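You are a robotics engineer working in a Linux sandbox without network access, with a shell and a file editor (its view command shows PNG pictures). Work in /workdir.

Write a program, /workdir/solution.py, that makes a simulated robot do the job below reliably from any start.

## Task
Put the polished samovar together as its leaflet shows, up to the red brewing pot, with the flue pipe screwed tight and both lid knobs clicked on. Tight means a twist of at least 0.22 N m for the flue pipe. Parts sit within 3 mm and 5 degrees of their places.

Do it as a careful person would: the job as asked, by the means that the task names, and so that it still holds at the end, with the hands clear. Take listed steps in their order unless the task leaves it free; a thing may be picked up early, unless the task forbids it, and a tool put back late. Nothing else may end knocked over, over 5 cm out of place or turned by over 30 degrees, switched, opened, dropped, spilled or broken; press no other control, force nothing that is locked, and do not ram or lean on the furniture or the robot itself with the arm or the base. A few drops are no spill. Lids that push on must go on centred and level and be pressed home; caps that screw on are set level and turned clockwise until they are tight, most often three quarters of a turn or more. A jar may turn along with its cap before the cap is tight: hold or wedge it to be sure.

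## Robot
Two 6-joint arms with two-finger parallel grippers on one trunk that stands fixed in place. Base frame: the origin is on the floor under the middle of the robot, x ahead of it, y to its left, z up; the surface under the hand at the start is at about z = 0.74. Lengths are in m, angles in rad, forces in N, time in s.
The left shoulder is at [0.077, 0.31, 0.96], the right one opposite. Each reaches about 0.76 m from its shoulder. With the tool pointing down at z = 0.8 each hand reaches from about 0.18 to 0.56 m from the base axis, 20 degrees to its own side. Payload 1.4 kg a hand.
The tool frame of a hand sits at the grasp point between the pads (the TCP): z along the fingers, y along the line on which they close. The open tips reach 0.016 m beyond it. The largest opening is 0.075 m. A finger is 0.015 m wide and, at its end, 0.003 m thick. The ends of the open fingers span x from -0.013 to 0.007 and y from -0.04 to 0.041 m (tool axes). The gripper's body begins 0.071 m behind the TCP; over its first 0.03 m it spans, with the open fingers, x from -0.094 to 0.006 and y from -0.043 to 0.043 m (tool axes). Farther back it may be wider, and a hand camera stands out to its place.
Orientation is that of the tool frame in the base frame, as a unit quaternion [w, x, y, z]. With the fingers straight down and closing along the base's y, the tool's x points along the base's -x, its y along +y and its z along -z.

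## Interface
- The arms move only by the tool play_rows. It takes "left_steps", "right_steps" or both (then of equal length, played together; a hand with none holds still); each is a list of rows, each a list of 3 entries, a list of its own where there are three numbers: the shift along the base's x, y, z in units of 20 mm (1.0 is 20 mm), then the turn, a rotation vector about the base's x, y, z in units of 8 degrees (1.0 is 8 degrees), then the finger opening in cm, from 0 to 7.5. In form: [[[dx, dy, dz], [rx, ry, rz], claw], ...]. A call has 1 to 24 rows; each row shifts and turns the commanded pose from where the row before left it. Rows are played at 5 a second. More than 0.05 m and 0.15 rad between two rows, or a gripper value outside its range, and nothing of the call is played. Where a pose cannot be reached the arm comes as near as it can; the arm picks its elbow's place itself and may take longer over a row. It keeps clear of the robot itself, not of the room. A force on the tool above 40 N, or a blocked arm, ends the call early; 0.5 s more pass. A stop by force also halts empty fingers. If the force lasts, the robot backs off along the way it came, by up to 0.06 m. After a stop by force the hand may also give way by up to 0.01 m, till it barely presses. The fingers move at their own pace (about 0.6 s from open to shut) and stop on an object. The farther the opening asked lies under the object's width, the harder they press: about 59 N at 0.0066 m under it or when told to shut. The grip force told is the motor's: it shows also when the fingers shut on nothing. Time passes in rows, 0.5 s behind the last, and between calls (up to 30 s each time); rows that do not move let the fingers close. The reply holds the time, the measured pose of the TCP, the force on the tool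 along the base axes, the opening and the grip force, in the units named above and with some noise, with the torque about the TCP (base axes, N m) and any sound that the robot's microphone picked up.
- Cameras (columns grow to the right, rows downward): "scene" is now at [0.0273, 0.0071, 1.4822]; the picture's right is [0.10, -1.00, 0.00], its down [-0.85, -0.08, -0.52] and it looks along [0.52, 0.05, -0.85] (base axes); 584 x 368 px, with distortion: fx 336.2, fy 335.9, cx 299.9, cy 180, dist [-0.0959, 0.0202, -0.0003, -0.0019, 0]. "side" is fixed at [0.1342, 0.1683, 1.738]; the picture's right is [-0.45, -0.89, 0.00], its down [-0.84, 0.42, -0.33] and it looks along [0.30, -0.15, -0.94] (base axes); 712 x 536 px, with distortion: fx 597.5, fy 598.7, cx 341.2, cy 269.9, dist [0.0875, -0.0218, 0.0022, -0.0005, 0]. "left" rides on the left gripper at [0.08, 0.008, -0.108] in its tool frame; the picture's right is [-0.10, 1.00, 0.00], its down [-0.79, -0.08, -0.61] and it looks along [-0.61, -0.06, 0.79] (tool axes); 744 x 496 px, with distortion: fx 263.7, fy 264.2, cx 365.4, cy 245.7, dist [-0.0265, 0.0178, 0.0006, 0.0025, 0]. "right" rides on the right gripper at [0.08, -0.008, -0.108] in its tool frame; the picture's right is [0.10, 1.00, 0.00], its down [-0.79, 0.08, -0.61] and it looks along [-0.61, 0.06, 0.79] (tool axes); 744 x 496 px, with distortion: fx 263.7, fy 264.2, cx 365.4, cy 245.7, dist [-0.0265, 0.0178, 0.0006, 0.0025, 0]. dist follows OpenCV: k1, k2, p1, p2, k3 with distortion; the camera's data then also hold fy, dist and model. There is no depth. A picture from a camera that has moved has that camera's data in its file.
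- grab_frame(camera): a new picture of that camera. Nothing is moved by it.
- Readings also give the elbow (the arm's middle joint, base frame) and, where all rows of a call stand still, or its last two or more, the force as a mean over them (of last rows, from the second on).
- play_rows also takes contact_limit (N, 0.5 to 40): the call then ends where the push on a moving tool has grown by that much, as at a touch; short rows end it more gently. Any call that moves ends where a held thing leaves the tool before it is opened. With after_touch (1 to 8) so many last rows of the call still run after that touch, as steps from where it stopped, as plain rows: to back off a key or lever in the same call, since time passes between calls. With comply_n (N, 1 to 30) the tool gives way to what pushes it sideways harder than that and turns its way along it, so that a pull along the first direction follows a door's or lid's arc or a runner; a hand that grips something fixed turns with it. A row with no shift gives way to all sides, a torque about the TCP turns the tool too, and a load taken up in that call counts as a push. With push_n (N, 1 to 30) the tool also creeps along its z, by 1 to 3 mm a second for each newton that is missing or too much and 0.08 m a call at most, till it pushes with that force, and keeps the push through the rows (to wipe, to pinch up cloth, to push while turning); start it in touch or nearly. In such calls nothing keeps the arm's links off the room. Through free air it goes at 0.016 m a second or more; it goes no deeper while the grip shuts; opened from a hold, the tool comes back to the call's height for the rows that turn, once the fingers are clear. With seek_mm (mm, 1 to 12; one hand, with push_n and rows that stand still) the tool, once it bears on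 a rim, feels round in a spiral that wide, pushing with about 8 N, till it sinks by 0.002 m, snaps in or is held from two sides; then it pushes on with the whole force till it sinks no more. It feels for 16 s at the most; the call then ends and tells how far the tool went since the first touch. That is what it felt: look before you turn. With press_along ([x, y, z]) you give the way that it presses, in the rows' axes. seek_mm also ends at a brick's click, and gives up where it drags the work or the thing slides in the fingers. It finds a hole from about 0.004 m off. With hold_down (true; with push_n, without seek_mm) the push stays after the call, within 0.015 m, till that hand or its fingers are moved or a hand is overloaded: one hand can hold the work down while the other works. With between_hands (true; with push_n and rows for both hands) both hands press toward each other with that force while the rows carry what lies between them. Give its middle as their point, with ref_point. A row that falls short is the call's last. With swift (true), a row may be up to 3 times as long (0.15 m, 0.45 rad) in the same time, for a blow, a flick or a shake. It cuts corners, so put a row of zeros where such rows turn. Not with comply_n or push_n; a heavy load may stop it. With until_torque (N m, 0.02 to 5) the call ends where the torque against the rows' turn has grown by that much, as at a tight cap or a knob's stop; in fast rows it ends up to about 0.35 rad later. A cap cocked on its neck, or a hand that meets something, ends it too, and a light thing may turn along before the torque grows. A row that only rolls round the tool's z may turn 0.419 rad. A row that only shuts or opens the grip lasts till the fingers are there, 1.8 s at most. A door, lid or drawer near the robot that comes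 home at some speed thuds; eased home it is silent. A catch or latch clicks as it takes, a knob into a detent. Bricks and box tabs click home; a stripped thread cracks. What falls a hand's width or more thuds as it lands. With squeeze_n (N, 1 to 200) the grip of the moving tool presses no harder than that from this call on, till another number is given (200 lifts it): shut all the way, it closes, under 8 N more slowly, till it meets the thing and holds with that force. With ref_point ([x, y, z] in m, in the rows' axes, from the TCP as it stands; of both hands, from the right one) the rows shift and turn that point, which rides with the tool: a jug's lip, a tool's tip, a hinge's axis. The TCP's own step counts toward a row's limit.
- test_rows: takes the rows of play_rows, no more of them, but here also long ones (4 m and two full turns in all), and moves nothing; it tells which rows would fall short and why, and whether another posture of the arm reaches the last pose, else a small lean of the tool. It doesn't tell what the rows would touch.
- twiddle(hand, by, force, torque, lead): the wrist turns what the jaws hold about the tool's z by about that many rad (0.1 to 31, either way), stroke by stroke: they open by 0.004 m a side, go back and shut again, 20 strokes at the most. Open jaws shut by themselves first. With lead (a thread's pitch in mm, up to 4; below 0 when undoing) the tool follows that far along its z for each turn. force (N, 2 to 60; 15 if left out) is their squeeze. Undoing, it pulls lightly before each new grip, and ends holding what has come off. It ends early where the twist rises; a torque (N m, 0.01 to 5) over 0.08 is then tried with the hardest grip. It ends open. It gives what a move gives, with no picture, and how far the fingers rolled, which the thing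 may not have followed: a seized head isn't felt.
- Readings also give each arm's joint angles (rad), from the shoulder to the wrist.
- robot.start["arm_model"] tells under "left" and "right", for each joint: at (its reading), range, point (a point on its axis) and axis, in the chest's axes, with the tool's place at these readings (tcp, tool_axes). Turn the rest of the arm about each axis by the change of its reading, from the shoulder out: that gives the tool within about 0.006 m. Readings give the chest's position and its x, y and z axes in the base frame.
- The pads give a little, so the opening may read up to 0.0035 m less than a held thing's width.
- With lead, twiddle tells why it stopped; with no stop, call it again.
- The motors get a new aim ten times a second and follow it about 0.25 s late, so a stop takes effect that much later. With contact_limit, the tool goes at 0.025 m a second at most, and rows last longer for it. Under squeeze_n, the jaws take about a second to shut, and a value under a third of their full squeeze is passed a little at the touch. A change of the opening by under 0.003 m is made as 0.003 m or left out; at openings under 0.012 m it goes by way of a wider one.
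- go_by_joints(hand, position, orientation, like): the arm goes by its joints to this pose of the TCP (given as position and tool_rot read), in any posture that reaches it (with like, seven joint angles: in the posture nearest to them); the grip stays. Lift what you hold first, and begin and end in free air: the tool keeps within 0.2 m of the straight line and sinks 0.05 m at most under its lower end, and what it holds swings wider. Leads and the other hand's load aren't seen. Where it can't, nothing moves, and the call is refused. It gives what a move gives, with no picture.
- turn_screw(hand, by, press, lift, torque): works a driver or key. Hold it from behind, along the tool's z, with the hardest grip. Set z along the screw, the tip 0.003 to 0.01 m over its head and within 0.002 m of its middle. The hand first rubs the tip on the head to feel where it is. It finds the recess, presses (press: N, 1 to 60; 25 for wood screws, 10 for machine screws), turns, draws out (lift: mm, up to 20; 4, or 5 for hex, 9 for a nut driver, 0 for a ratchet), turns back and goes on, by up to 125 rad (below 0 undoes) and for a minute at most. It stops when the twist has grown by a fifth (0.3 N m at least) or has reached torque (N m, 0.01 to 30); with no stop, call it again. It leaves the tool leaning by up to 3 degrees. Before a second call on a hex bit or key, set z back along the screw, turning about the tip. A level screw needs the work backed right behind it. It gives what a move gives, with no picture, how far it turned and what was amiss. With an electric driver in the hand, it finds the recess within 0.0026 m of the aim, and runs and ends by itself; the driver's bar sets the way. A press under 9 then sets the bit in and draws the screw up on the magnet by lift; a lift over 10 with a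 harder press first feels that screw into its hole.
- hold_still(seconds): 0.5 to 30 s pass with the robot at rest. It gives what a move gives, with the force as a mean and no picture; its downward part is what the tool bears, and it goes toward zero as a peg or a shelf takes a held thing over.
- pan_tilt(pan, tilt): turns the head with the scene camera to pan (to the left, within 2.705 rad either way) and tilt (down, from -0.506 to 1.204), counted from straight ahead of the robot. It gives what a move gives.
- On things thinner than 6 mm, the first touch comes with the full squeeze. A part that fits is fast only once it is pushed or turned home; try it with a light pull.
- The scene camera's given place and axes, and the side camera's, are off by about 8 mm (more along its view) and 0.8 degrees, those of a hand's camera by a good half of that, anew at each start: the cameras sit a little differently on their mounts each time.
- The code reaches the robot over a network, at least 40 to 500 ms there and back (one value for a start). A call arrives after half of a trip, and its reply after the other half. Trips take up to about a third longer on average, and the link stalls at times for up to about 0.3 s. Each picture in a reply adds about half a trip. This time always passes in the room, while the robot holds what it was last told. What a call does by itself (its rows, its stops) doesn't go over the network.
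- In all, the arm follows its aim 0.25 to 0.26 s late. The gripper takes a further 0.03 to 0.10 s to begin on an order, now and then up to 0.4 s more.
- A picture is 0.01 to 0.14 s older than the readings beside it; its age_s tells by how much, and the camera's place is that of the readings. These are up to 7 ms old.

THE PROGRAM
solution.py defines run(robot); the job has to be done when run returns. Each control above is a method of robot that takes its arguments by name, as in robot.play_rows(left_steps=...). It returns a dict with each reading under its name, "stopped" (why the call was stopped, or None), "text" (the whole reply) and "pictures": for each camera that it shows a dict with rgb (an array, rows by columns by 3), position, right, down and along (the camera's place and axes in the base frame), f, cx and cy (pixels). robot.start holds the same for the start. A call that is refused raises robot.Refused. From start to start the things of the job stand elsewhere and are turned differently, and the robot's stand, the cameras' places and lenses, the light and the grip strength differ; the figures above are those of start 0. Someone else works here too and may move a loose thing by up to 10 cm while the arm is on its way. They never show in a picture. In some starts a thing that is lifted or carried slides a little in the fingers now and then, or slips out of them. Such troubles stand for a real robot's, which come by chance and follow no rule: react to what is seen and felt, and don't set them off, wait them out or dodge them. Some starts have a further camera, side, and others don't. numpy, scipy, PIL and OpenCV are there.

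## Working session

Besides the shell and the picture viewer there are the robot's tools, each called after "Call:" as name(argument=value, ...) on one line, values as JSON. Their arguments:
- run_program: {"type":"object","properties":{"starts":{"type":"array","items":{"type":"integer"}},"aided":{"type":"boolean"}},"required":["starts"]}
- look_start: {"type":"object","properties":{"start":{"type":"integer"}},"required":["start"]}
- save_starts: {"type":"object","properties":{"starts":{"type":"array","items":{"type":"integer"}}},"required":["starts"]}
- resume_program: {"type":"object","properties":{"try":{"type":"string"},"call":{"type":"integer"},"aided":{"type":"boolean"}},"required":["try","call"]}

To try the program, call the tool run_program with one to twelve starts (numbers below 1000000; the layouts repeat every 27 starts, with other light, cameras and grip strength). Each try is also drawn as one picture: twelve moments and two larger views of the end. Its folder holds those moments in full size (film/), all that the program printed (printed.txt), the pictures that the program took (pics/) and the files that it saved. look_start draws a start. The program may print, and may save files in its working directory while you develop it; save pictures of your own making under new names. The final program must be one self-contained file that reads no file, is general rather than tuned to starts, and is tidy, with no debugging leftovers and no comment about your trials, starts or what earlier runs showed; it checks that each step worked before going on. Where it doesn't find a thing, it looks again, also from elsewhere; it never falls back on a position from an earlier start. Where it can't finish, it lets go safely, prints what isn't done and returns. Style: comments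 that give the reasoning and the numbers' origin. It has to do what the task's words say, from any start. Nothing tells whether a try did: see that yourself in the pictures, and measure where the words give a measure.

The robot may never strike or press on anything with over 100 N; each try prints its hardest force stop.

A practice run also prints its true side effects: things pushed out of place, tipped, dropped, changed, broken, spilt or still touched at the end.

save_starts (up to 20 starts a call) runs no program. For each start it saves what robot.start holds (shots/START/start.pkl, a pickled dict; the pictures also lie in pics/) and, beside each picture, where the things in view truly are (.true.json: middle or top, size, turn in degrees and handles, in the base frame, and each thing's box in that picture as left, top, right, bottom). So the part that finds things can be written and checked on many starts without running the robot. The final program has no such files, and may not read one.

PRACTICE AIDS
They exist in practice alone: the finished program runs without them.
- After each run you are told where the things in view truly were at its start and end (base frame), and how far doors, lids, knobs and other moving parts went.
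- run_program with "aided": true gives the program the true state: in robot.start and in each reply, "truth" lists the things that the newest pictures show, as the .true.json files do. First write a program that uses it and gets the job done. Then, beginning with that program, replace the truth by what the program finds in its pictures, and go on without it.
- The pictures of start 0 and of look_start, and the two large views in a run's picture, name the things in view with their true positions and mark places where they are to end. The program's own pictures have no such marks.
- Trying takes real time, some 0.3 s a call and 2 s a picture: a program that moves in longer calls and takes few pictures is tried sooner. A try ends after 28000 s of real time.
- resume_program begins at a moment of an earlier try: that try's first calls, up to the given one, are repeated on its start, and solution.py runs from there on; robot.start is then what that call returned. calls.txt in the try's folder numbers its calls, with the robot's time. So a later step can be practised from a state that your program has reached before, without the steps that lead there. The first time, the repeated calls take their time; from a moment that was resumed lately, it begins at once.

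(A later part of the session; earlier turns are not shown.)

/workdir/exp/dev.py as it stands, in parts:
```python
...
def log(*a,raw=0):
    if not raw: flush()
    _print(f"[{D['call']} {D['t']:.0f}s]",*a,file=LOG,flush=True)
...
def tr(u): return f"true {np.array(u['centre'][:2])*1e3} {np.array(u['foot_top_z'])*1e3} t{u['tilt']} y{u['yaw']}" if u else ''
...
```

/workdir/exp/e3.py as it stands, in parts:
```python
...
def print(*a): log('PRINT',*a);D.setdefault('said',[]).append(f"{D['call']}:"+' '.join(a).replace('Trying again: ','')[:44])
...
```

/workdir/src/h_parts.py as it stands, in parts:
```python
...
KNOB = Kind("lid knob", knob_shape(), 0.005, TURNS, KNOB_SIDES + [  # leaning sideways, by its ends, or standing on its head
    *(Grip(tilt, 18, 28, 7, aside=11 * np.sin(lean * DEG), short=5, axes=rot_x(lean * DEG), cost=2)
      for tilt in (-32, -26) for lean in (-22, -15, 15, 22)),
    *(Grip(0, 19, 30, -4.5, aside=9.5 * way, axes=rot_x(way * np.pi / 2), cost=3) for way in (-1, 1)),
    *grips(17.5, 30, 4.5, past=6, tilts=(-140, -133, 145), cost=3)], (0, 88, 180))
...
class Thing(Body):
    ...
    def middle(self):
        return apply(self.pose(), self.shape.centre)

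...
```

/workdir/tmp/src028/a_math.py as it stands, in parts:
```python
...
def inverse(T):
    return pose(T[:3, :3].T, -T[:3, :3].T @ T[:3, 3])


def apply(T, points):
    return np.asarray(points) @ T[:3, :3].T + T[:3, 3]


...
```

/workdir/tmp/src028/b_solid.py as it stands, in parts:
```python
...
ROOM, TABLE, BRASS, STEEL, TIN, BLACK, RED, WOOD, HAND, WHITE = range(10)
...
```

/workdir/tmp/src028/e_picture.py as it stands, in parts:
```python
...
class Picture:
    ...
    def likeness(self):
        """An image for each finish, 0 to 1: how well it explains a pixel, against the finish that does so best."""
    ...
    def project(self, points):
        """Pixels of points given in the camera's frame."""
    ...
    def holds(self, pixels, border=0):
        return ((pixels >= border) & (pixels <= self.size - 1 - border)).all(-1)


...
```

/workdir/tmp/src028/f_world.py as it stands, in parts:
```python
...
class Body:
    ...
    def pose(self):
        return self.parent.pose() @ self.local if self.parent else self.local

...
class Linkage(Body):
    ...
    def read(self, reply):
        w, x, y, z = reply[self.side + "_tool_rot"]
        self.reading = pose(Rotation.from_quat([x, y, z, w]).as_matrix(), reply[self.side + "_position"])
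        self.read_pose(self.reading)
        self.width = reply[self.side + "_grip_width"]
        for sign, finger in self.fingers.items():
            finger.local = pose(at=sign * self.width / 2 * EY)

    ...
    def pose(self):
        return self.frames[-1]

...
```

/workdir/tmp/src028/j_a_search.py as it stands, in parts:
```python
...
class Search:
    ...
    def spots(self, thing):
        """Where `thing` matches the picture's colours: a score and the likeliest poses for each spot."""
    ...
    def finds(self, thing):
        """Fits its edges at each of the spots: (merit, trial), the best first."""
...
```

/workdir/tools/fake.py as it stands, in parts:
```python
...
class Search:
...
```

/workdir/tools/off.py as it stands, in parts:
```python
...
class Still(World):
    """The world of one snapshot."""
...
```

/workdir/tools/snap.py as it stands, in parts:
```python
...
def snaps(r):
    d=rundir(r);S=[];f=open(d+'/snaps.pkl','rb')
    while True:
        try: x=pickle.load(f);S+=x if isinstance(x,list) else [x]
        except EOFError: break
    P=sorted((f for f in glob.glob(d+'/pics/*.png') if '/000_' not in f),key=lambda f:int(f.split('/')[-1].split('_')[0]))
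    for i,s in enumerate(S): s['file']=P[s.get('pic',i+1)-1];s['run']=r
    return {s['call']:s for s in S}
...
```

View /workdir/tmp/a.png

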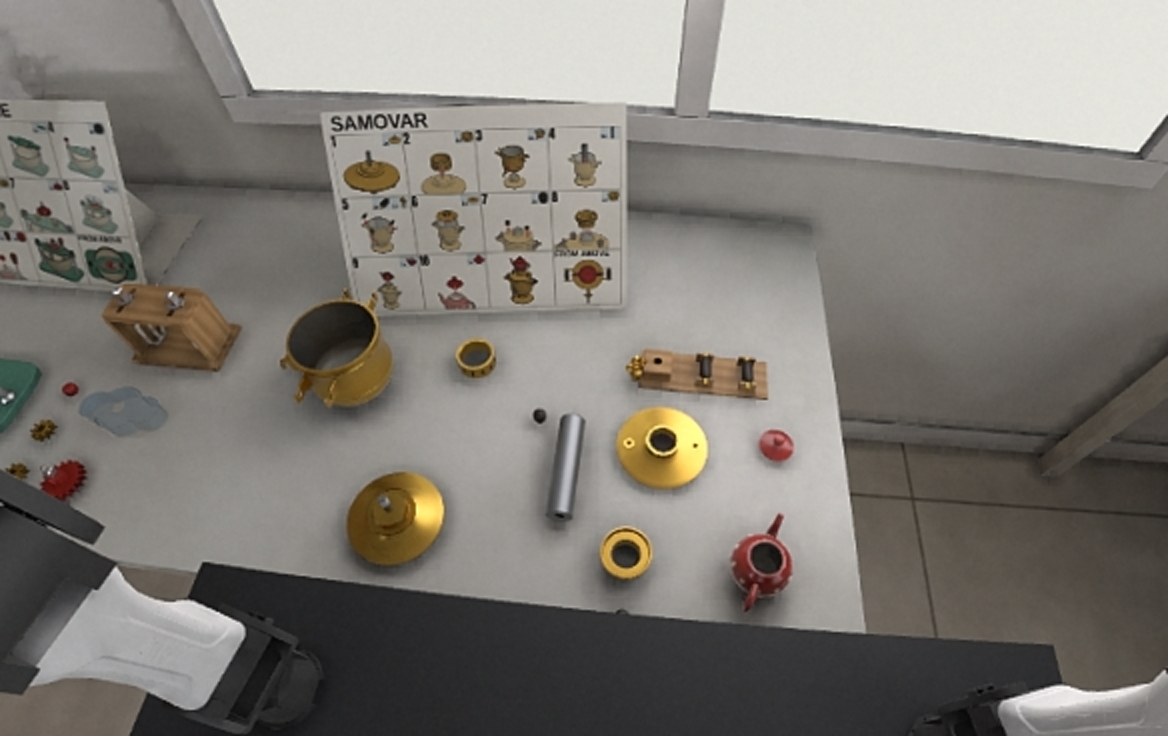

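View /workdir/tmp/b.png

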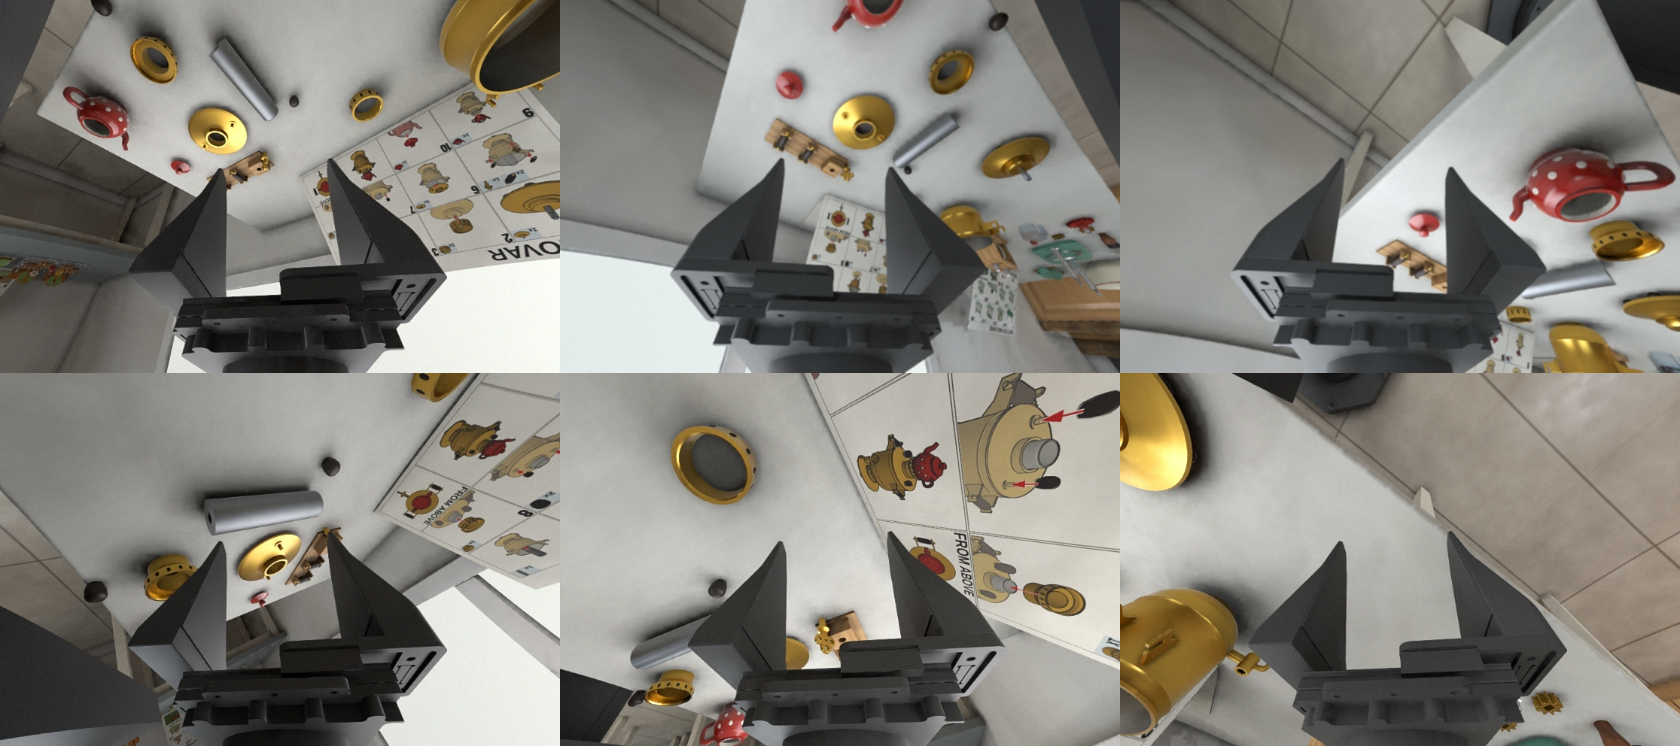

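```bash
cd /workdir && cat tools/off.py tools/knob.py | cut -c1-260; sed -n 1,200p src/e_picture.py
```

```text
"""Offline worlds from saved pictures."""
exec(open('/workdir/tools/snap.py').read().split("if __name__")[0])
import lay
_d=open('/workdir/exp/dev.py').read();exec(_d[_d.index('KIND={'):_d.index('class Spy')])
def scene_files(run='015'): return {int(d.split('start')[1]):sorted(glob.glob(d+'/pics/*scene.png'))[1] for d in sorted(glob.glob(f'/workdir/runs/{run}_*'))}
def true_world(start,data):
    w=World();pic=Picture(data);cam=Body(w,None,pic.told,spread((8,8,14),.8));pic.camera=cam
    for u in lay.full(start):
        if u['name'] in KIND:
            t=Thing(w,globals()[KIND[u['name']].upper()]);T=true_pose(u);w.reset(t,None,T,spread((.5,.5,.1),(.05,.05,.5)),pose(at=T[:3,3]));t.found=True
    q={nm(t):w.sight([pic],t) for t in sorted(w.things,key=lambda t:(t.kind is PIPE,-t.shape.radius))}
    return w,pic,cam,q
class Still(World):
    """The world of one snapshot."""
    def __init__(s,F,doubt=spread(.7,.2)):
        super().__init__();s.cam=Body(s,None,F['cam'],doubt);s.extra=placed_of(F)[len(F['things']):];s.pic=Picture(picdata(F['file']),s.cam)
        for k,T,q,par in F['things']:
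            t=Thing(s,globals()[k.upper()]);s.reset(t,None,T,spread(.5,.5));t.found=True;t.q=q;t.par=par
    def placed(s,*a): return super().placed(*a)+s.extra
"""Orientation hypotheses for fallen knobs on stored close views."""
exec(open('/workdir/tools/off.py').read())
import re
for d in sorted(glob.glob('/workdir/runs/027_start*')):
    r=d.split('/')[-1].replace('_start','.');S=snaps(r);L=open(d+'/log.txt').read().split('\n');n=0;tot=0
    for l in L:
        if 'FIND knob [' in l and int(l[1:].split()[0])>50: n=2;tot=0
        m=re.search(r'\| knob q(\d+) d\S+ \[([^\]]*)\].*true .* t(\d+)',l)
        if n and m:
            n-=1;c=int(l[1:].split()[0]);w=Still(S[c]);p=np.array(m[2].split(),float)/1e3
            t=min((t for t in w.things if t.kind is KNOB),key=lambda t:length(t.pose()[:3,3]-p));xy=t.middle()[:2]
            H=[KNOB.on_table(pose(rot_z(y*DEG)@rot_x(rest*DEG)),*xy) for rest,y in[(0,0),(180,0)]+[(88,y) for y in range(0,360,20)]]
            def g(T): w.reset(t,None,T,spread((3,3,1),(2,2,8)),pose(at=apply(T,KNOB.shape.centre)));return 0
            R=[(w.trials([w.pic],t,[functools.partial(g,T)]) or [Trial(0,0,T,0)])[0] for T in H];e=np.array([x.evidence for x in R]);q=np.array([x.quality for x in R]);tot=tot+np.array([e,100*q]);out=''
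            for v in e,tot[0],100*q,tot[1]:
                b=v.argmax();lead=v[b]-max(x for x,T in zip(v,H) if angle_between(T[:3,2],H[b][:3,2])>45*DEG);out+=f' | {b:2d} {v[b]:.0f} L{lead:4.1f}'
            print(r,c,'true t',m[3].rjust(3),out)
# ----------------------------------------------------------------------------
# Pictures, and fitting a shape's edges to them
# ----------------------------------------------------------------------------

# Mean and spread of each finish in (log brightness, yellowness, redness), with the table top as white.
LOOKS, LOOKS_SPREAD = np.array([
    [(-0.3, 0.03, 0.03), (0.45, 0.07, 0.07)],  # room
    [(-0.1, 0, 0), (0.22, 0.02, 0.02)],  # table
    [(-0.35, 0.46, 0.22), (0.5, 0.1, 0.12)],  # brass
    [(-0.6, -0.035, -0.02), (0.42, 0.035, 0.03)],  # steel
    [(-1.15, 0.05, 0.04), (0.45, 0.06, 0.06)],  # tin
    [(-1.25, 0.03, 0.06), (0.35, 0.06, 0.06)],  # black
    [(-0.75, 0.02, 0.68), (0.45, 0.06, 0.25)],  # red
    [(-0.4, 0.2, 0.2), (0.3, 0.04, 0.05)],  # wood
    [(-1.2, -0.02, 0), (0.4, 0.06, 0.06)],  # hand
    [(0, 0.02, 0.01), (0.25, 0.04, 0.04)],  # white
]).transpose(1, 0, 2)


class Picture:
    def __init__(self, data, camera=None):
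        self.camera = camera
        self.rgb = rgb = data["rgb"].astype(np.float32)
        self.size = np.array(rgb.shape[1::-1])
        self.focal = np.array([data["f"], data.get("fy", data["f"])])
        self.middle = np.array([data["cx"], data["cy"]])
        self.dist = np.array(data.get("dist", np.zeros(5)), float)
        axes = np.column_stack([data["right"], data["down"], data["along"]])
        self.told = pose(Rotation.from_matrix(axes).as_matrix(), data["position"])
        r, g, b = np.moveaxis(cv2.GaussianBlur(rgb, (0, 0), 0.55) / self._white(), -1, 0)
        grey = 0.3 * r + 0.59 * g + 0.11 * b
        self.plain = np.dstack([grey, g - b, r - g])
        self.looks = np.dstack([np.log(grey + 0.03), (g - b) / (grey + 0.1), (r - g) / (grey + 0.1)])

    def _white(self):
        """The commonest pale colour where the table should be."""
        pixels = self.grid(8)
        rays = self.rays(pixels) @ self.told[:3, :3].T
        spots = on_level(self.told[:3, 3], rays, TABLE_Z)
        colours = self.rgb[pixels[:, 1], pixels[:, 0]]
        pale = (colours.min(1) > np.maximum(0.65 * colours.max(1), 70)) & (colours.max(1) < 250)
        table = pale & (np.abs(spots[:, :2] - [0.48, 0.2]) < [0.25, 0.55]).all(1)
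        colours = colours[table if table.sum() > 150 else pale if pale.any() else slice(None)]
        level = colours.sum(1)
        return np.median(colours[level >= np.median(level)], 0) + 1

    def likeness(self):
        """An image for each finish, 0 to 1: how well it explains a pixel, against the finish that does so best."""
        def odds(mean, sigma):
            off = np.square(cv2.transform(self.looks, np.column_stack([np.diag(1 / sigma), -mean / sigma])))
            return np.square(np.square(5 / (5 + cv2.transform(off, np.ones((1, 3)))))) / float(sigma.prod())

        images = np.array(list(map(odds, LOOKS, LOOKS_SPREAD)))
        for finish in (BRASS, RED, BLACK):  # the colour of thin parts is blurred with the table's
            images[finish] += 0.4 * odds(LOOKS[[finish, TABLE]].mean(0), LOOKS_SPREAD[[finish, TABLE]].mean(0))
        # Black parts are glossy, and may look like anything dark and grey.
        images[BLACK] = np.max([images[BLACK], images[HAND], images[STEEL] * ramp(self.looks[..., 0], -0.4, -0.8)], 0)
        return images / images.max(0)

    def grid(self, step):
        return np.mgrid[0:self.size[1]:step, 0:self.size[0]:step].reshape(2, -1).T[:, ::-1]

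    def project(self, points):
        """Pixels of points given in the camera's frame."""
        xy = np.clip(points[..., :2] / np.maximum(points[..., 2:], 1e-3), -2, 2)
        x, y, r2 = xy[..., 0], xy[..., 1], np.square(xy).sum(-1)
        k1, k2, p1, p2, k3 = self.dist
        bent = np.stack([2 * p1 * x * y + p2 * (r2 + 2 * x * x),
                         p1 * (r2 + 2 * y * y) + 2 * p2 * x * y], -1)
        return (xy * (1 + r2 * (k1 + r2 * (k2 + r2 * k3)))[..., None] + bent) * self.focal + self.middle

    def rays(self, pixels):
        ideal = (np.asarray(pixels, float).reshape(-1, 1, 2) - self.middle) / self.focal
        xy = cv2.undistortPoints(ideal, np.eye(3), self.dist)[:, 0]
        return unit(np.column_stack([xy, np.ones(len(xy))]))

    def holds(self, pixels, border=0):
        return ((pixels >= border) & (pixels <= self.size - 1 - border)).all(-1)


def on_level(eye, rays, z):
    return eye + rays * ((z - eye[2]) / np.minimum(rays[:, 2:], -1e-6))


def sampled(image, pixels):
    """Interpolated values of an image at an (n, m, 2) array of pixels."""
    return cv2.remap(image, pixels.astype(np.float32), None, cv2.INTER_LINEAR,
                     borderMode=cv2.BORDER_REPLICATE)


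class Patch:
    """The pixels that the first `count` of the `placed` shapes should cover, and a band round them
    that should look different."""

    def __init__(self, picture, camera, placed, count):
        skin = np.vstack([apply(inverse(camera) @ T, shape.coarse_skin) for shape, T in placed[:count]])
        corners = np.clip(picture.project(skin), 0, picture.size)
        # The grid does not depend on how a shape is turned, so that turns can be compared closely.
        shape, T = placed[0]
        across = shape.radius * picture.focal[0] / length(apply(inverse(camera) @ T, shape.centre))
        stride = max(round(across / (12 + 150 * shape.radius)), 1)
        (x0, y0), (x1, y1) = corners.min(0) // stride - 3, corners.max(0) // stride + 5
        grid = np.mgrid[x0:x1, y0:y1] * stride
        pixels = grid.reshape(2, -1).T
        _, finish, owner = cast(camera[:3, 3], picture.rays(pixels) @ camera[:3, :3].T, placed)
        own = (owner >= 0) & (owner < count) & (finish != WHITE) & picture.holds(pixels)
        self.area = own.sum() * stride ** 2
        main = shape.exact[0].finish
        inner, outer = (cv2.dilate(own.reshape(grid.shape[1:]).astype(np.uint8), np.ones((k, k))).ravel() for k in (3, 7))
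        keep = own | (outer > inner) & (finish != main) & picture.holds(pixels)
        self.pixels, self.finish = pixels[keep], np.where(own, finish, main)[keep]
        self.own = own[keep]

    def scores(self, likeness, unexplained, shifts):
        """How well the patch matches at each shift; 1 at best."""
        x, y = np.clip((self.pixels[:, None] + shifts).round().astype(int), 0, np.subtract(unexplained.shape[::-1], 1)).T
        return (likeness[self.finish, y, x] * np.where(self.own, unexplained[y, x], -0.6)).sum(1) / (self.own.sum() + 1e-9)


class Outline:
    """The edge points that the first of the `placed` shapes should show in a picture."""

    def __init__(self, picture, camera, placed):
        shape, T = placed[0]
        seen_as = inverse(camera) @ T
        pixel = length(apply(seen_as, shape.centre)) / picture.focal[0]
        self.spacing = np.clip(shape.radius / pixel / 20, 1.5, 3.5)
        local, ways = shape.edges(inverse(seen_as)[:3, 3], self.spacing * pixel)
        points = apply(seen_as, local)
        keep = picture.holds(picture.project(points), 4) & (points[:, 2] > 0.02)
        local, points, ways = local[keep], points[keep], ways[keep] @ seen_as[:3, :3].T
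        pixels, depth = picture.project(points), length(points)
        slope = np.stack([picture.project(points + 1e-5 * e) - pixels for e in np.eye(3)], -1) / 1e-5
        normals = unit(np.einsum("nij,nj->ni", slope, ways)[:, ::-1] * [1, -1])
        rate = np.einsum("ni,nij->nj", normals, slope)  # px along the normal for each m of shift

        # Rays through the point and to either side tell whether it shows, and between what.
        aside = 1.3 * rate / (np.square(rate).sum(1, keepdims=True) + 1)
        rays = unit(np.vstack([points, points - aside, points + aside])) @ camera[:3, :3].T
        t, finish, owner = (a.reshape(3, -1) for a in cast(camera[:3, 3], rays, placed))
        own = owner[1:] == 0
        covered = (t[0] < depth - 1.2 * MM) | (~own & (t[1:] < depth - 2 * MM)).any(0)
        keep = ~covered & own.any(0)

        self.local, self.pixels, self.normals = local[keep], pixels[keep], normals[keep]
        self.finish = finish[1:, keep]
        self.outward = np.sign(t[2] - t[1])[keep] * (np.abs(t[2] - t[1]) > 3 * MM)[keep]
        rate = rate[keep] @ seen_as[:3, :3]
        self.jacobian = np.hstack([rate, np.cross(self.local, rate)])
        # The mix of the three looks that tells the two sides apart best, scaled to give 1.
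        step = LOOKS[self.finish[1]] - LOOKS[self.finish[0]]
        mix = step / np.square(LOOKS_SPREAD[self.finish]).sum(0)
        power = (mix * step).sum(1)
        self.signed = power > 2.5
        self.mix = self.signed[:, None] * mix / (power[:, None] + 1e-9)

    def evidence(self, step, pick=slice(None)):
        """0 to 1: how much a step in the looks is that of the expected edge, and that of any edge."""
        expected = ramp(np.einsum("nmi,ni->nm", step, self.mix[pick]), 0.1, 0.55)
        return expected, ramp(length(step * [1, 2.5, 2.5]), 0.025, 0.14) * np.where(self.signed[pick, None], 0.3, 1)

    def best_shift(self, picture, spread):
        """The shift in pixels that lays the outline best on the picture; `spread` is its covariance."""
        reach = np.clip(3.5 * np.sqrt(np.diag(spread)), 3, 60)
        stride = np.clip(reach.max() / 20, 1, 2)
        shifts = np.mgrid[-reach[0]:reach[0]:stride, -reach[1]:reach[1]:stride].reshape(2, -1).T
        pick = slice(None, None, len(self.pixels) // 150 + 1)
        pixels, aside = self.pixels[pick, None] + shifts, 2 * self.normals[pick, None]
        found = np.maximum(*self.evidence(sampled(picture.looks, pixels + aside) - sampled(picture.looks, pixels - aside), pick))
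        score = np.average(found, 0, np.where(self.signed[pick], 1, 0.3))
        odd = np.einsum("ni,ij,nj->n", shifts, np.linalg.inv(spread + np.eye(2)), shifts)
        return shifts[np.argmax(score - 0.01 * odd)]

    def candidates(self, picture, reach):
        """Offsets along each normal at which the picture has a fitting edge, and their weights."""
        offsets = np.arange(-int(2 * reach) - 4, int(2 * reach) + 5) / 2
        line = self.pixels[:, None] + offsets[:, None] * self.normals[:, None]
        across = self.normals[:, None, ::-1] * [1, -1]
        plain, looks = (sum(sampled(image, line + k * across) for k in (-1, 0, 1)) / 3
                        for image in (picture.plain, picture.looks))
        # Colour is blurred over some pixels and brightness is not: the one picks, the other places.
        steep = length((plain[:, 2:] - plain[:, :-2]) * [1, 0.8, 0.6])
        left, mid, right = steep[:, 2:-4], steep[:, 3:-3], steep[:, 4:-2]
        wide = self.evidence(looks[:, 8:] - looks[:, :-8])[0]
        narrow = self.evidence(looks[:, 6:-2] - looks[:, 2:-6])[1]
        weight = np.maximum(wide, narrow) * mid / (mid + 0.01 + 0.035 * plain[:, 4:-4, 0])
        weight *= (mid > left) & (mid >= right)
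        exact = offsets[4:-4] + np.clip(0.25 * (right - left) / (2 * mid - left - right + 1e-9), -1, 1)
        best = np.argsort(-weight / (1 + (exact / reach) ** 2), 1)[:, :4]
        return np.take_along_axis(exact, best, 1), np.take_along_axis(weight, best, 1)


def matched(offsets, weights, expected, blur):
    """Each point's likely edge offset, and how sure the match is, at a tolerance of `blur` px."""
    near = weights * np.exp(-0.5 * np.square((offsets - expected[:, None]) / blur))
    total = near.sum(1)
    return (near * offsets).sum(1) / (total + 1e-12), total / (total + 0.15)
```

```bash
cd /workdir && export OMP_NUM_THREADS=1 && cat > tmp/k45.py <<'E'
import sys;sys.path.insert(0,'/workdir/tools')
exec(open('/workdir/tools/off.py').read())
S=snaps('030.45')
for c,F in S.items():
    w=Still(F);w.heading=0
    for t in w.things: t.first_place=t.middle()
    t=Thing(w,KNOB);s=Search(w,w.pic)
    tp=np.array([.182,-.006,.749]);px=w.pic.project(apply(inverse(F['cam']),tp))
    print(c,F['side'],'px',px, 'like',w.pic.likeness[BLACK][int(px[1]),int(px[0])] if w.pic.holds(px) else None, s.unexplained[int(px[1]),int(px[0])] if w.pic.holds(px) else None)
    for sc,ps in s.spots(t): print('   spot %.2f'%sc,ps[0][:3,3]*1e3)
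    print('   finds',[(round(m,2),tr.pose[:3,3]*1e3) for m,tr in s.finds(t)])
E
python tmp/k45.py; cat src/f_world.py
```

```text
4 scene px [317.8 313.8] like 1.0 0.0
   spot 0.86 [444.9 141.6 740. ]
   spot 0.56 [300. 100. 740.]
   spot 0.56 [177.1 609.1 740. ]
   spot 0.55 [230.1  30.1 740. ]
   spot 0.63 [ 235.3 -118.   740. ]
   spot 0.44 [606.4 905.5 740. ]
   spot 0.51 [886.7  43.1 740. ]
   spot 0.56 [176.7 607.9 740. ]
   finds [(np.float64(2.51), array([445.3, 141.9, 740. ])), (np.float64(1.45), array([231.1,  28.8, 740. ])), (np.float64(1.44), array([175.2, 608.2, 740. ])), (np.float64(1.43), array([ 231.2, -120.4,  740. ])), (np.float64(1.4), array([299.3,  97.1, 740. ])), (np.float64(1.39), array([174.9, 607.5, 740. ])), (np.float64(1.12), array([886.3,  43.3, 740. ])), (np.float64(1.03), array([606., 905., 740.]))]
6 left px [114.2   2.7] like 0.5140464 1.0
   spot 0.55 [297.1 107.7 740. ]
   spot 0.54 [325.7 118.  740. ]
   spot 0.76 [240.7  37.1 740. ]
   spot 0.68 [532.6 242.  740. ]
   spot 0.91 [194.5   8.5 740. ]
   spot 0.66 [ 236.1 -119.1  740. ]
   spot 0.46 [354.2 118.1 740. ]
   spot 0.41 [379.5 117.7 740. ]
   finds [(np.float64(2.53), array([193.9,   7.2, 740. ])), (np.float64(1.48), array([ 239.8, -123.2,  740. ])), (np.float64(1.18), array([240.4,  35.2, 740. ])), (np.float64(1.17), array([533.5, 241.3, 740. ])), (np.float64(0.96), array([323.6, 116. , 740. ])), (np.float64(0.95), array([299.6, 109.2, 740. ])), (np.float64(0.86), array([352.6, 116.8, 740. ])), (np.float64(0.83), array([378.7, 116.4, 740. ]))]
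9 right px [588.7   6.7] like 0.91579705 1.0
   spot 0.55 [297.4  91.7 740. ]
   spot 0.66 [225.    8.3 740. ]
   spot 0.81 [194.9   4.4 740. ]
   spot 0.44 [434.  377.3 740. ]
   spot 0.74 [264.3   6.  740. ]
   spot 0.66 [ 552.8 -289.2  740. ]
   spot 0.47 [434.8 378.7 740. ]
   spot 0.39 [239.4 243.1 740. ]
   finds [(np.float64(2.46), array([193. ,   5.4, 740. ])), (np.float64(1.35), array([262.2,   6.7, 740. ])), (np.float64(1.05), array([299.1,  92.8, 740. ])), (np.float64(1.02), array([ 552.3, -287.1,  740. ])), (np.float64(0.94), array([435.1, 380.7, 740. ])), (np.float64(0.79), array([433.8, 378.4, 740. ])), (np.float64(0.71), array([225.3,   7.9, 740. ]))]
11 right px [799.6 272.1] like None None
   spot 0.75 [ 269.1 -305.   740. ]
   spot 0.28 [273.7 203.5 740. ]
   spot 0.80 [ 226.  -304.2  740. ]
   spot 0.51 [426.9 393.9 740. ]
   spot 0.82 [ 226.6 -177.1  740. ]
   spot 0.26 [322.2 228.1 740. ]
   spot 0.68 [232.3  -6.3 740. ]
   spot 0.89 [ 180.1 -244.7  740. ]
   finds [(np.float64(1.27), array([ 226.8, -304.5,  740. ])), (np.float64(1.25), array([ 179.5, -245.1,  740. ])), (np.float64(1.23), array([ 228.9, -177.5,  740. ])), (np.float64(1.12), array([232.2,  -8.3, 740. ])), (np.float64(1.03), array([ 268.6, -304.6,  740. ])), (np.float64(0.88), array([427.9, 398.4, 740. ]))]
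15 left px [-641.7 1261.3] like None None
   spot 0.60 [ 868.5 -243.   740. ]
   spot 0.67 [ 857.7 -191.4  740. ]
   spot 0.60 [ 871.5 -234.1  740. ]
   spot 0.78 [ 862.8 -199.7  740. ]
   spot 0.33 [ 451.9 -152.9  740. ]
   spot 0.63 [ 871.2 -221.   740. ]
   spot 0.79 [ 859.3 -195.4  740. ]
   spot 0.60 [ 869.7 -244.4  740. ]
   finds [(np.float64(1.03), array([ 857.6, -194.7,  740. ])), (np.float64(0.94), array([ 860.7, -199. ,  740. ])), (np.float64(0.85), array([ 859.6, -192.2,  740. ])), (np.float64(0.85), array([ 874.4, -234.6,  740. ])), (np.float64(0.82), array([ 868.4, -243.8,  740. ])), (np.float64(0.82), array([ 867.3, -242.6,  740. ])), (np.float64(0.8), array([ 869.6, -220.5,  740. ]))]
17 left px [114.5 302.2] like 0.8471832 1.0
   spot 0.65 [296.4 108.  740. ]
   spot 0.80 [234.1  28.5 740. ]
   spot 0.54 [322.8 118.2 740. ]
   spot 0.20 [613.1 189.8 740. ]
   spot 0.55 [323.6 118.3 740. ]
   finds [(np.float64(1.31), array([233.7,  27. , 740. ])), (np.float64(1.09), array([299.2, 105.7, 740. ])), (np.float64(0.92), array([320.6, 119.8, 740. ])), (np.float64(0.91), array([321.7, 119.6, 740. ]))]
19 left px [102.7 438.1] like 1.0 1.0
   spot 0.52 [342.7 116.2 740. ]
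   spot 0.56 [258.5  38.5 740. ]
   spot 0.50 [376.1 114.6 740. ]
   spot 0.84 [535. 230. 740.]
   spot 0.85 [540.4 242.7 740. ]
   spot 0.81 [183.5  89.3 740. ]
   spot 0.63 [181.3 -73.7 740. ]
   spot 0.63 [182.5 -66.4 740. ]
   finds [(np.float64(1.29), array([183.7,  89.9, 740. ])), (np.float64(1.27), array([535.2, 230.1, 740. ])), (np.float64(1.1), array([259.5,  40.1, 740. ])), (np.float64(0.98), array([378.8, 118.1, 740. ])), (np.float64(0.98), array([541.8, 243.3, 740. ])), (np.float64(0.97), array([344.4, 118.7, 740. ])), (np.float64(0.8), array([181.7, -73.2, 740. ])), (np.float64(0.8), array([184.2, -65.3, 740. ]))]
22 left px [-639.2 -764.8] like None None
   spot 0.61 [260.3 360.7 740. ]
   spot 0.65 [175. 530. 740.]
   spot 0.64 [235.9 348.6 740. ]
   spot 0.68 [417.4 426.6 740. ]
   spot 0.88 [177.2 409.  740. ]
   spot 0.79 [162.  476.1 740. ]
   spot 0.69 [225.7 335.2 740. ]
   spot 0.61 [895.3 473.4 740. ]
   finds [(np.float64(1.66), array([175.9, 404.9, 740. ])), (np.float64(1.25), array([224. , 336.2, 740. ])), (np.float64(1.13), array([416.9, 426.3, 740. ])), (np.float64(1.07), array([234.8, 348.5, 740. ])), (np.float64(1.04), array([165.8, 475.7, 740. ])), (np.float64(1.01), array([257.9, 362.6, 740. ])), (np.float64(0.94), array([886.6, 473.8, 740. ])), (np.float64(0.94), array([176.9, 529.4, 740. ]))]
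24 left px [-639.2 -764.8] like None None
   spot 0.78 [526.5 370.7 740. ]
   spot 0.78 [493.7 350.6 740. ]
   spot 0.84 [539.1 234.4 740. ]
   spot 0.46 [869.1 -91.5 740. ]
   spot 0.78 [518.1 361.3 740. ]
   spot 0.50 [ 870.8 -120.6  740. ]
   spot 0.47 [868.2 -66.8 740. ]
   spot 0.68 [469.4 353.6 740. ]
   finds [(np.float64(1.26), array([539.1, 232.7, 740. ])), (np.float64(0.98), array([494.7, 351.4, 740. ])), (np.float64(0.9), array([517.2, 362.7, 740. ])), (np.float64(0.89), array([525.7, 371.6, 740. ])), (np.float64(0.89), array([468.8, 354.2, 740. ])), (np.float64(0.75), array([ 871.8, -122.3,  740. ])), (np.float64(0.74), array([867.5, -90.9, 740. ])), (np.float64(0.71), array([866.3, -65.3, 740. ]))]
# ----------------------------------------------------------------------------
# What is known of the scene. One Kalman filter holds the arms' and cameras'
# calibration together with the parts' poses, so that a hand's place relative to
# a part is known to a fraction of a millimetre though neither is in the room.
# ----------------------------------------------------------------------------

def spread(shift_mm, turn_deg):
    """Six standard deviations, from one or three of each kind."""
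    return np.concatenate([np.broadcast_to(shift_mm, 3) * MM, np.broadcast_to(turn_deg, 3) * DEG])


class Body:
    """Something whose pose relative to a parent is estimated. Without a parent it is in the room."""

    def __init__(self, world, parent, local, doubt=None, shape=None):
        self.world, self.parent, self.local, self.shape = world, parent, local, shape
        self.slot = None if doubt is None else world.enrol(self, doubt)

    def pose(self):
        return self.parent.pose() @ self.local if self.parent else self.local

    def sensitivity(self):
        """How the pose changes with each number that the filter estimates."""
        out = (adjoint(inverse(self.local)) @ self.parent.sensitivity() if self.parent
               else np.zeros((6, len(self.world.cov))))
        if self.slot:
            out[:, self.slot] += np.eye(6)
        return out

    def correct(self, step):
        self.local = nudged(self.local, step)

    def root(self):
        return self.parent.root() if self.parent else self

    def rides_on(self, other):
        return self is other or bool(self.parent and self.parent.rides_on(other))


class Linkage(Body):
    """An arm. Its true tool pose follows from the motors' readings and from `local`: the error of
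    its base (6), the joints' offsets (6), their sag under gravity (3) and their present play (6)."""

    PLAY = np.array([0.07, 0.08, 0.08, 0.12, 0.12, 0.2]) * DEG
    BACKLASH = 0.15 * DEG  # of the first joint, either way; gravity takes up that of the others

    def __init__(self, world, side, start):
        doubt = np.concatenate([spread(12, 0.8), np.array([1, 1, 1, 3.5, 3, 3]) * DEG,
                                np.array([0.05, 0.12, 0.3]) * DEG, self.PLAY])
        super().__init__(world, None, np.zeros(21), doubt)
        self.side, self.load, self.q = side, 0.0, joints_read(side, start)
        self.fingers = {sign: Body(world, self, pose(), shape=FINGERS[sign]) for sign in FINGERS}
        self.read(start)
        self.mount = inverse(forward(side, self.q)) @ Picture(start["pictures"][side]).told
        self.camera = Body(world, self, self.mount, spread((3, 3, 6), 0.45))
        self.q_seen = self.q

    def read(self, reply):
        w, x, y, z = reply[self.side + "_tool_rot"]
        self.reading = pose(Rotation.from_quat([x, y, z, w]).as_matrix(), reply[self.side + "_position"])
        self.read_pose(self.reading)
        self.width = reply[self.side + "_grip_width"]
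        for sign, finger in self.fingers.items():
            finger.local = pose(at=sign * self.width / 2 * EY)

    def read_pose(self, T):
        q = joints_for(self.side, T)
        q[0] = np.clip(self.q[0], q[0] - self.BACKLASH, q[0] + self.BACKLASH)
        self.q = q
        self.torques = gravity_torques(chain(self.side, self.q), self.load)
        self.correct(0)

    def correct(self, step):
        self.local = self.local + step
        root = pose(at=shoulder(self.side))
        self.base = nudged(root, self.local[:6]) @ inverse(root)
        self.frames = self.frames_at(self.q, self.torques)

    def offsets(self, torques):
        return self.local[6:12] + self.local[15:] + np.r_[0, self.local[12:15], 0, 0] * torques

    def frames_at(self, q, torques=None):
        offsets = self.offsets(self.torques if torques is None else torques)
        return [self.base @ T for T in chain(self.side, q + offsets)]

    def posture(self, T):
        """The readings at which the tool truly is at T."""
        return joints_for(self.side, inverse(self.base) @ T) - self.offsets(self.torques)

    def pose(self):
        return self.frames[-1]

    def sensitivity(self):
        out, joints = np.zeros((6, len(self.world.cov))), jacobian(self.frames)
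        out[:, self.slot] = np.hstack([adjoint(inverse(self.pose()) @ self.base @ pose(at=shoulder(self.side))),
                                       joints, joints[:, 1:4] * self.torques[1:4], joints])
        return out

    def renew_play(self):
        """A joint that has moved since the last picture sits elsewhere in its play."""
        moved = np.abs(self.q - self.q_seen)
        kept = np.exp(-moved / 0.03 - moved.max() / 0.3)
        index = np.arange(self.slot.stop - 6, self.slot.stop)
        cov = self.world.cov
        cov[index] *= kept[:, None]
        cov[:, index] *= kept
        cov[index, index] += (1 - kept ** 2) * self.PLAY ** 2
        self.correct(np.r_[np.zeros(15), (kept - 1) * self.local[15:]])
        self.q_seen = self.q

    def shapes(self, q=None, stalk=True):
        """All that the arm is made of, with poses: as it stands, or in the posture q."""
        frames = self.frames if q is None else self.frames_at(q)
        return ([(finger.shape, frames[-1] @ finger.local) for finger in self.fingers.values()]
                + [(PALM, frames[-1])] + [(CAMERA_STALK, frames[-1])] * stalk
                + [(shape, frames[j]) for j, shape in LIMB_SHAPES])


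# A part that is where it is thought to be shows about 0.7 of its edges; up to 0.3 are matched by chance.
FITS, CHANCE = 0.45, 0.3
Trial = collections.namedtuple("Trial", "evidence quality pose state")


class World:
    def __init__(self):
        self.cov = np.zeros((0, 0))
        self.bodies, self.arms, self.things = [], [], []
        self.clutter = []  # clouds of points that stand for things outside the job
        self.heard = ""
        self.heading = 0.0  # of the table, which may stand askew to the robot
        self.table_edges = []
        self.trunk = Body(self, None, pose(), spread((8, 8, 1), (0.1, 0.1, 0.7)), TRUNK)

    def enrol(self, body, doubt):
        known = len(self.cov)
        self.cov = np.pad(self.cov, (0, len(doubt)))
        self.cov[known:, known:] = np.diag(np.square(doubt))
        self.bodies.append(body)
        return slice(known, len(self.cov))

    def correct(self, step):
        for body in self.bodies:
            body.correct(step[body.slot])

    def relation(self, base, body):
        """The pose of `body` in the frame of `base` (None: the room), and its sensitivity."""
        if base is None:
            return body.pose(), body.sensitivity()
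        T = inverse(base.pose()) @ body.pose()
        return T, body.sensitivity() - adjoint(inverse(T)) @ base.sensitivity()

    def doubt(self, base, body):
        H = self.relation(base, body)[1]
        return np.sqrt(np.diag(H @ self.cov @ H.T))

    def attach(self, body, parent):
        """From now on `body` moves with `parent`; what is known of it is kept."""
        local, H = self.relation(parent, body)
        F = np.eye(len(self.cov))
        F[body.slot] = H
        self.cov = F @ self.cov @ F.T
        body.parent, body.local = parent, local

    def turn(self, body, by):
        """Takes `body` to lie another way round: changed by the pose `by`, in its own axes."""
        A = adjoint(inverse(by))
        self.cov[body.slot] = A @ self.cov[body.slot]
        self.cov[:, body.slot] = self.cov[:, body.slot] @ A.T
        body.local = body.local @ by

    def loosen(self, body, doubt, about=None):
        """Allows for `body` having moved by `doubt`, in the axes of the pose `about`."""
        A = np.eye(6) if about is None else adjoint(inverse(body.pose()) @ about)
        self.cov[body.slot, body.slot] += A * np.square(doubt) @ A.T

    def reset(self, body, parent, local, doubt, about=None):
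        """Forgets what was known of `body`."""
        body.parent, body.local = parent, local
        self.cov[body.slot], self.cov[:, body.slot] = 0, 0
        self.loosen(body, doubt, about)

    def insist(self, base, body, T, doubt, about):
        """Takes it as measured that `body` is at T, relative to `base`, within `doubt` in the axes of `about`."""
        A = adjoint(inverse(about) @ body.pose())
        H = A @ self.relation(base, body)[1]
        gain = np.linalg.solve(H @ self.cov @ H.T + np.diag(np.square(doubt)), H @ self.cov).T
        self.correct(gain @ A @ change_between(body.pose(), T))
        self.shrink(gain @ H @ self.cov)

    def shrink(self, by):
        self.cov = self.cov - (by + by.T) / 2

    def placed(self, camera, first=None):
        """Every shape that `camera` may see, with its pose."""
        bodies = [first, self.trunk] + [thing for thing in self.things if thing.found]
        return ([(body.shape, body.pose()) for body in dict.fromkeys(bodies) if body]
                + [item for arm in self.arms for item in arm.shapes(stalk=camera is not arm.camera)])

    def outline(self, picture, body):
        return Outline(picture, picture.camera.pose(), self.placed(picture.camera, body))

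    def in_plain_view(self, picture, body):
        """Whether most of `body` should show."""
        camera = picture.camera.pose()
        rays = apply(body.pose(), body.shape.coarse_skin) - camera[:3, 3]
        free = cast(camera[:3, 3], unit(rays), self.placed(picture.camera, body)[1:])[0] > length(rays)
        return (free & picture.holds(picture.project(rays @ camera[:3, :3]))).mean() > 0.5

    def state(self):
        return self.cov.copy(), [(body.parent, body.local) for body in self.bodies]

    def restore(self, state):
        self.cov = state[0].copy()
        for body, (parent, local) in zip(self.bodies, state[1]):
            body.parent, body.local = parent, local
        for arm in self.arms:
            arm.correct(0)

    def trials(self, pictures, body, guesses):
        """Fits `body` to some pictures once for each of `guesses`, and gives the outcomes, the best first.
        A guess changes what is assumed beforehand, and returns by how much better its fit has to be."""
        before, trials = self.state(), []
        for guess in guesses:
            handicap = guess()
            qualities, counts = np.array([self._fit(picture, body) for picture in pictures]).T
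            if counts.any():
                quality = np.average(qualities, weights=np.sqrt(counts))
                trials.append(Trial((quality - handicap - CHANCE) * counts.sum(), quality, body.pose(), self.state()))
            self.restore(before)
        return sorted(trials, key=lambda trial: -trial.evidence)

    def sight(self, pictures, body, guesses=(lambda: 0,)):
        """Corrects the estimate by the best of the trials, if that fits. Gives its quality,
        or None if too little of the body is in view to tell."""
        for best in self.trials(pictures, body, guesses):
            if best.quality > FITS:
                self.restore(best.state)
            return best.quality

    def _fit(self, picture, body):
        """The quality of the fit to one picture, and how much it counts."""
        camera, outline = picture.camera, self.outline(picture, body)
        if len(outline.pixels) < 12:
            return 0, 0
        seen_as, H = self.relation(camera, body)
        prior, total = H @ self.cov @ H.T + 1e-12 * np.eye(6), np.zeros(len(self.cov))

        # Far from its expected place, a body is first looked for as a whole.
        middle = outline.local.mean(0)
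        moves = [picture.project(apply(nudged(seen_as, 1e-5 * e), middle)) for e in np.eye(7, 6)]
        A = (np.array(moves[:6]) - moves[6]).T / 1e-5
        left = prior
        if np.trace(A @ prior @ A.T) > 2 ** 2:
            weight = np.linalg.inv(A @ prior @ A.T + 0.3 * np.eye(2))
            total = self.cov @ H.T @ A.T @ weight @ outline.best_shift(picture, A @ prior @ A.T)
            left = prior - prior @ A.T @ weight @ A @ prior
            self.correct(total)
            outline = None
        J = (outline or self.outline(picture, body)).jacobian
        blur = np.clip(1.5 * np.sqrt(np.sum(J @ left * J) / max(len(J), 1)), 1.4, 5)

        while blur > 0.5:
            outline = outline or self.outline(picture, body)
            if len(outline.pixels) < 12:
                return 0, 0
            # Three more unknowns take up what all edges share: a shift and a swelling, in pixels.
            J = np.column_stack([outline.jacobian, outline.normals, outline.outward])
            H = self.relation(camera, body)[1]
            stiff = np.diag(np.r_[np.zeros(6), 1 / 0.15 ** 2, 1 / 0.15 ** 2, 1 / 0.2 ** 2])
            stiff[:6, :6] = np.linalg.inv(H @ self.cov @ H.T + 1e-12 * np.eye(6))
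            offsets, weights = outline.candidates(picture, 2.5 * blur + 1.5)
            now = fit = np.r_[H @ total, 0, 0, 0]
            # Edges are good to about 0.45 px, the shapes to 0.2 mm, and errors are alike over some 12 px.
            variance = (0.45 ** 2 + np.square(0.2 * MM * length(J[:, :3]))) * 12 / outline.spacing
            for tolerance in np.repeat([blur, max(0.7 * blur, 0.6)], 4):
                found, sure = matched(offsets, weights, J @ (fit - now), tolerance)
                w = sure * np.where(outline.signed, 1, 0.4) / variance
                information = stiff + J.T * w @ J
                fit = np.linalg.solve(information, J.T @ (w * (found + J @ now)))
            gain = self.cov @ H.T @ stiff[:6, :6]
            self.correct(gain @ fit[:6] - total)
            total = gain @ fit[:6]
            telling = np.where(outline.signed, 1, 0.25)
            blur, outline = blur / 2, None
        odd = fit[:6] @ stiff[:6, :6] @ fit[:6]
        learnt = np.linalg.inv(stiff[:6, :6]) - np.linalg.inv(information)[:6, :6]
        self.shrink(gain @ learnt @ gain.T)
        return np.average(sure, weights=telling) * ramp(odd, 90, 40), telling.sum()
```

```bash
cd /workdir && for d in runs/*_start18 runs/*_start45; do echo $d $(grep -h VERDICT $d/log.txt | cut -c1-200); grep -h "MOVE knob" $d/log.txt | cut -c1-200; done; echo; python - <<'E'
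import glob,re,collections
R=collections.defaultdict(list)
for d in sorted(glob.glob('runs/0[2-3]*_start*')):
    try: L=open(d+'/log.txt').read()
    except: continue
    v=re.findall(r'VERDICT (\w+)',L);n=int(d.split('start')[1]);R[n%27].append(d[5:8]+(':'+v[0][:2] if v else ':--'))
for k in sorted(R): print(k,R[k])
E
```

```text
runs/024_start18
runs/025_start18 [890 1298s] VERDICT OK 1.8 ['31:the flue pipe is not where it should be', '184:the vent ring does not sit right', '628:stopped in row 7 (left hand): the held thing']
[255 435s] MOVE knob left cost 7.5 tilt 30 w 18 from [182.9  -1.9] to [385. 490. 740.]
[686 1026s] MOVE knob left cost 1.9 tilt 41 w 18 from [436.1 129.8] to [391.5   8.8 906.4]
[721 1076s] MOVE knob left cost 0.9 tilt 12 w 18 from [386.4 488.2] to [328.1  70.4 906.3]
runs/027_start45 [129 317s] VERDICT CHECK ring:254.8mm,0d,t0 urn:235.2mm,0d,t0 pipe:295.4mm,0d,t90 key:445.5mm,-56d,t0 handle:525.9mm,0d,t14 handle:434.0mm,0d,t14 lid:255.9mm,-88d,t0 knob:309 ['76:the flue pipe has be
runs/028_start45 [639 1028s] VERDICT CHECK knob:88.0mm,0d,t0 crown:346.7mm,0d,t0 pot:298.0mm,-159d,t0 cap:346.1mm,0d,t0 ['600:the left hand falls short', '605:the left hand falls short', '610:the left hand falls short
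[561 904s] MOVE knob left cost 0.9 tilt 12 w 18 from [444.3 134.2] to [328.2  68.8 906.3]
[596 955s] MOVE knob left cost 8.6 tilt 30 w 18 from [174.2 400.6] to [380. 220. 740.]
[603 973s] MOVE knob left cost 9.2 tilt 35 w 18 from [174.2 400.6] to [330. 490. 740.]
[608 980s] MOVE knob left cost 9.2 tilt 35 w 18 from [174.2 400.6] to [330. 490. 740.]
[613 987s] MOVE knob left cost 9.2 tilt 35 w 18 from [174.2 400.6] to [330. 490. 740.]
[618 994s] MOVE knob left cost 9.2 tilt 35 w 18 from [174.2 400.6] to [330. 490. 740.]
[623 1001s] MOVE knob left cost 9.2 tilt 35 w 18 from [174.2 400.6] to [330. 490. 740.]
[628 1008s] MOVE knob left cost 9.8 tilt 35 w 18 from [174.2 400.6] to [330. 490. 740.]
[633 1015s] MOVE knob left cost 10.6 tilt 30 w 18 from [174.2 400.6] to [380. 220. 740.]
runs/030_start45 [28 85s] VERDICT CHECK ring:254.8mm,0d,t0 urn:235.2mm,0d,t0 pipe:246.5mm,0d,t90 key:445.5mm,-56d,t0 handle:525.9mm,0d,t14 handle:434.0mm,0d,t14 lid:382.9mm,-85d,t0 knob:309 ['24:Giving up: the lid kno

0 ['021:CH', '026:CH', '028:CH']
1 ['026:OK', '028:OK']
2 ['021:OK', '028:CH', '029:OK']
3 ['025:OK', '028:OK']
4 ['021:OK', '028:OK']
5 ['021:OK', '023:--', '030:OK']
6 ['021:CH', '030:OK']
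7 ['021:CH', '023:--', '026:OK', '030:OK']
8 ['021:CH', '023:--', '026:--', '027:CH', '030:--']
9 ['026:OK', '030:OK']
10 ['021:CH', '026:OK', '030:OK']
11 ['021:OK', '030:CH']
12 ['021:OK', '030:OK']
13 ['021:CH', '026:OK', '027:CH', '030:CH']
14 ['021:OK', '027:CH', '028:OK', '030:OK']
15 ['023:--', '025:CH', '027:CH', '030:CH']
16 ['023:--', '025:OK', '027:OK']
17 ['023:--', '025:OK', '027:CH', '028:OK']
18 ['024:--', '025:OK', '027:CH', '028:CH', '030:CH']
19 ['025:CH', '026:CH', '027:OK']
20 ['025:OK', '027:OK']
21 ['025:CH', '026:OK', '027:CH']
22 ['025:OK', '027:CH']
23 ['025:CH', '026:CH', '027:OK', '028:OK']
24 ['025:CH', '028:OK']
25 ['025:CH', '026:OK', '028:OK']
26 ['026:CH', '028:OK']
```

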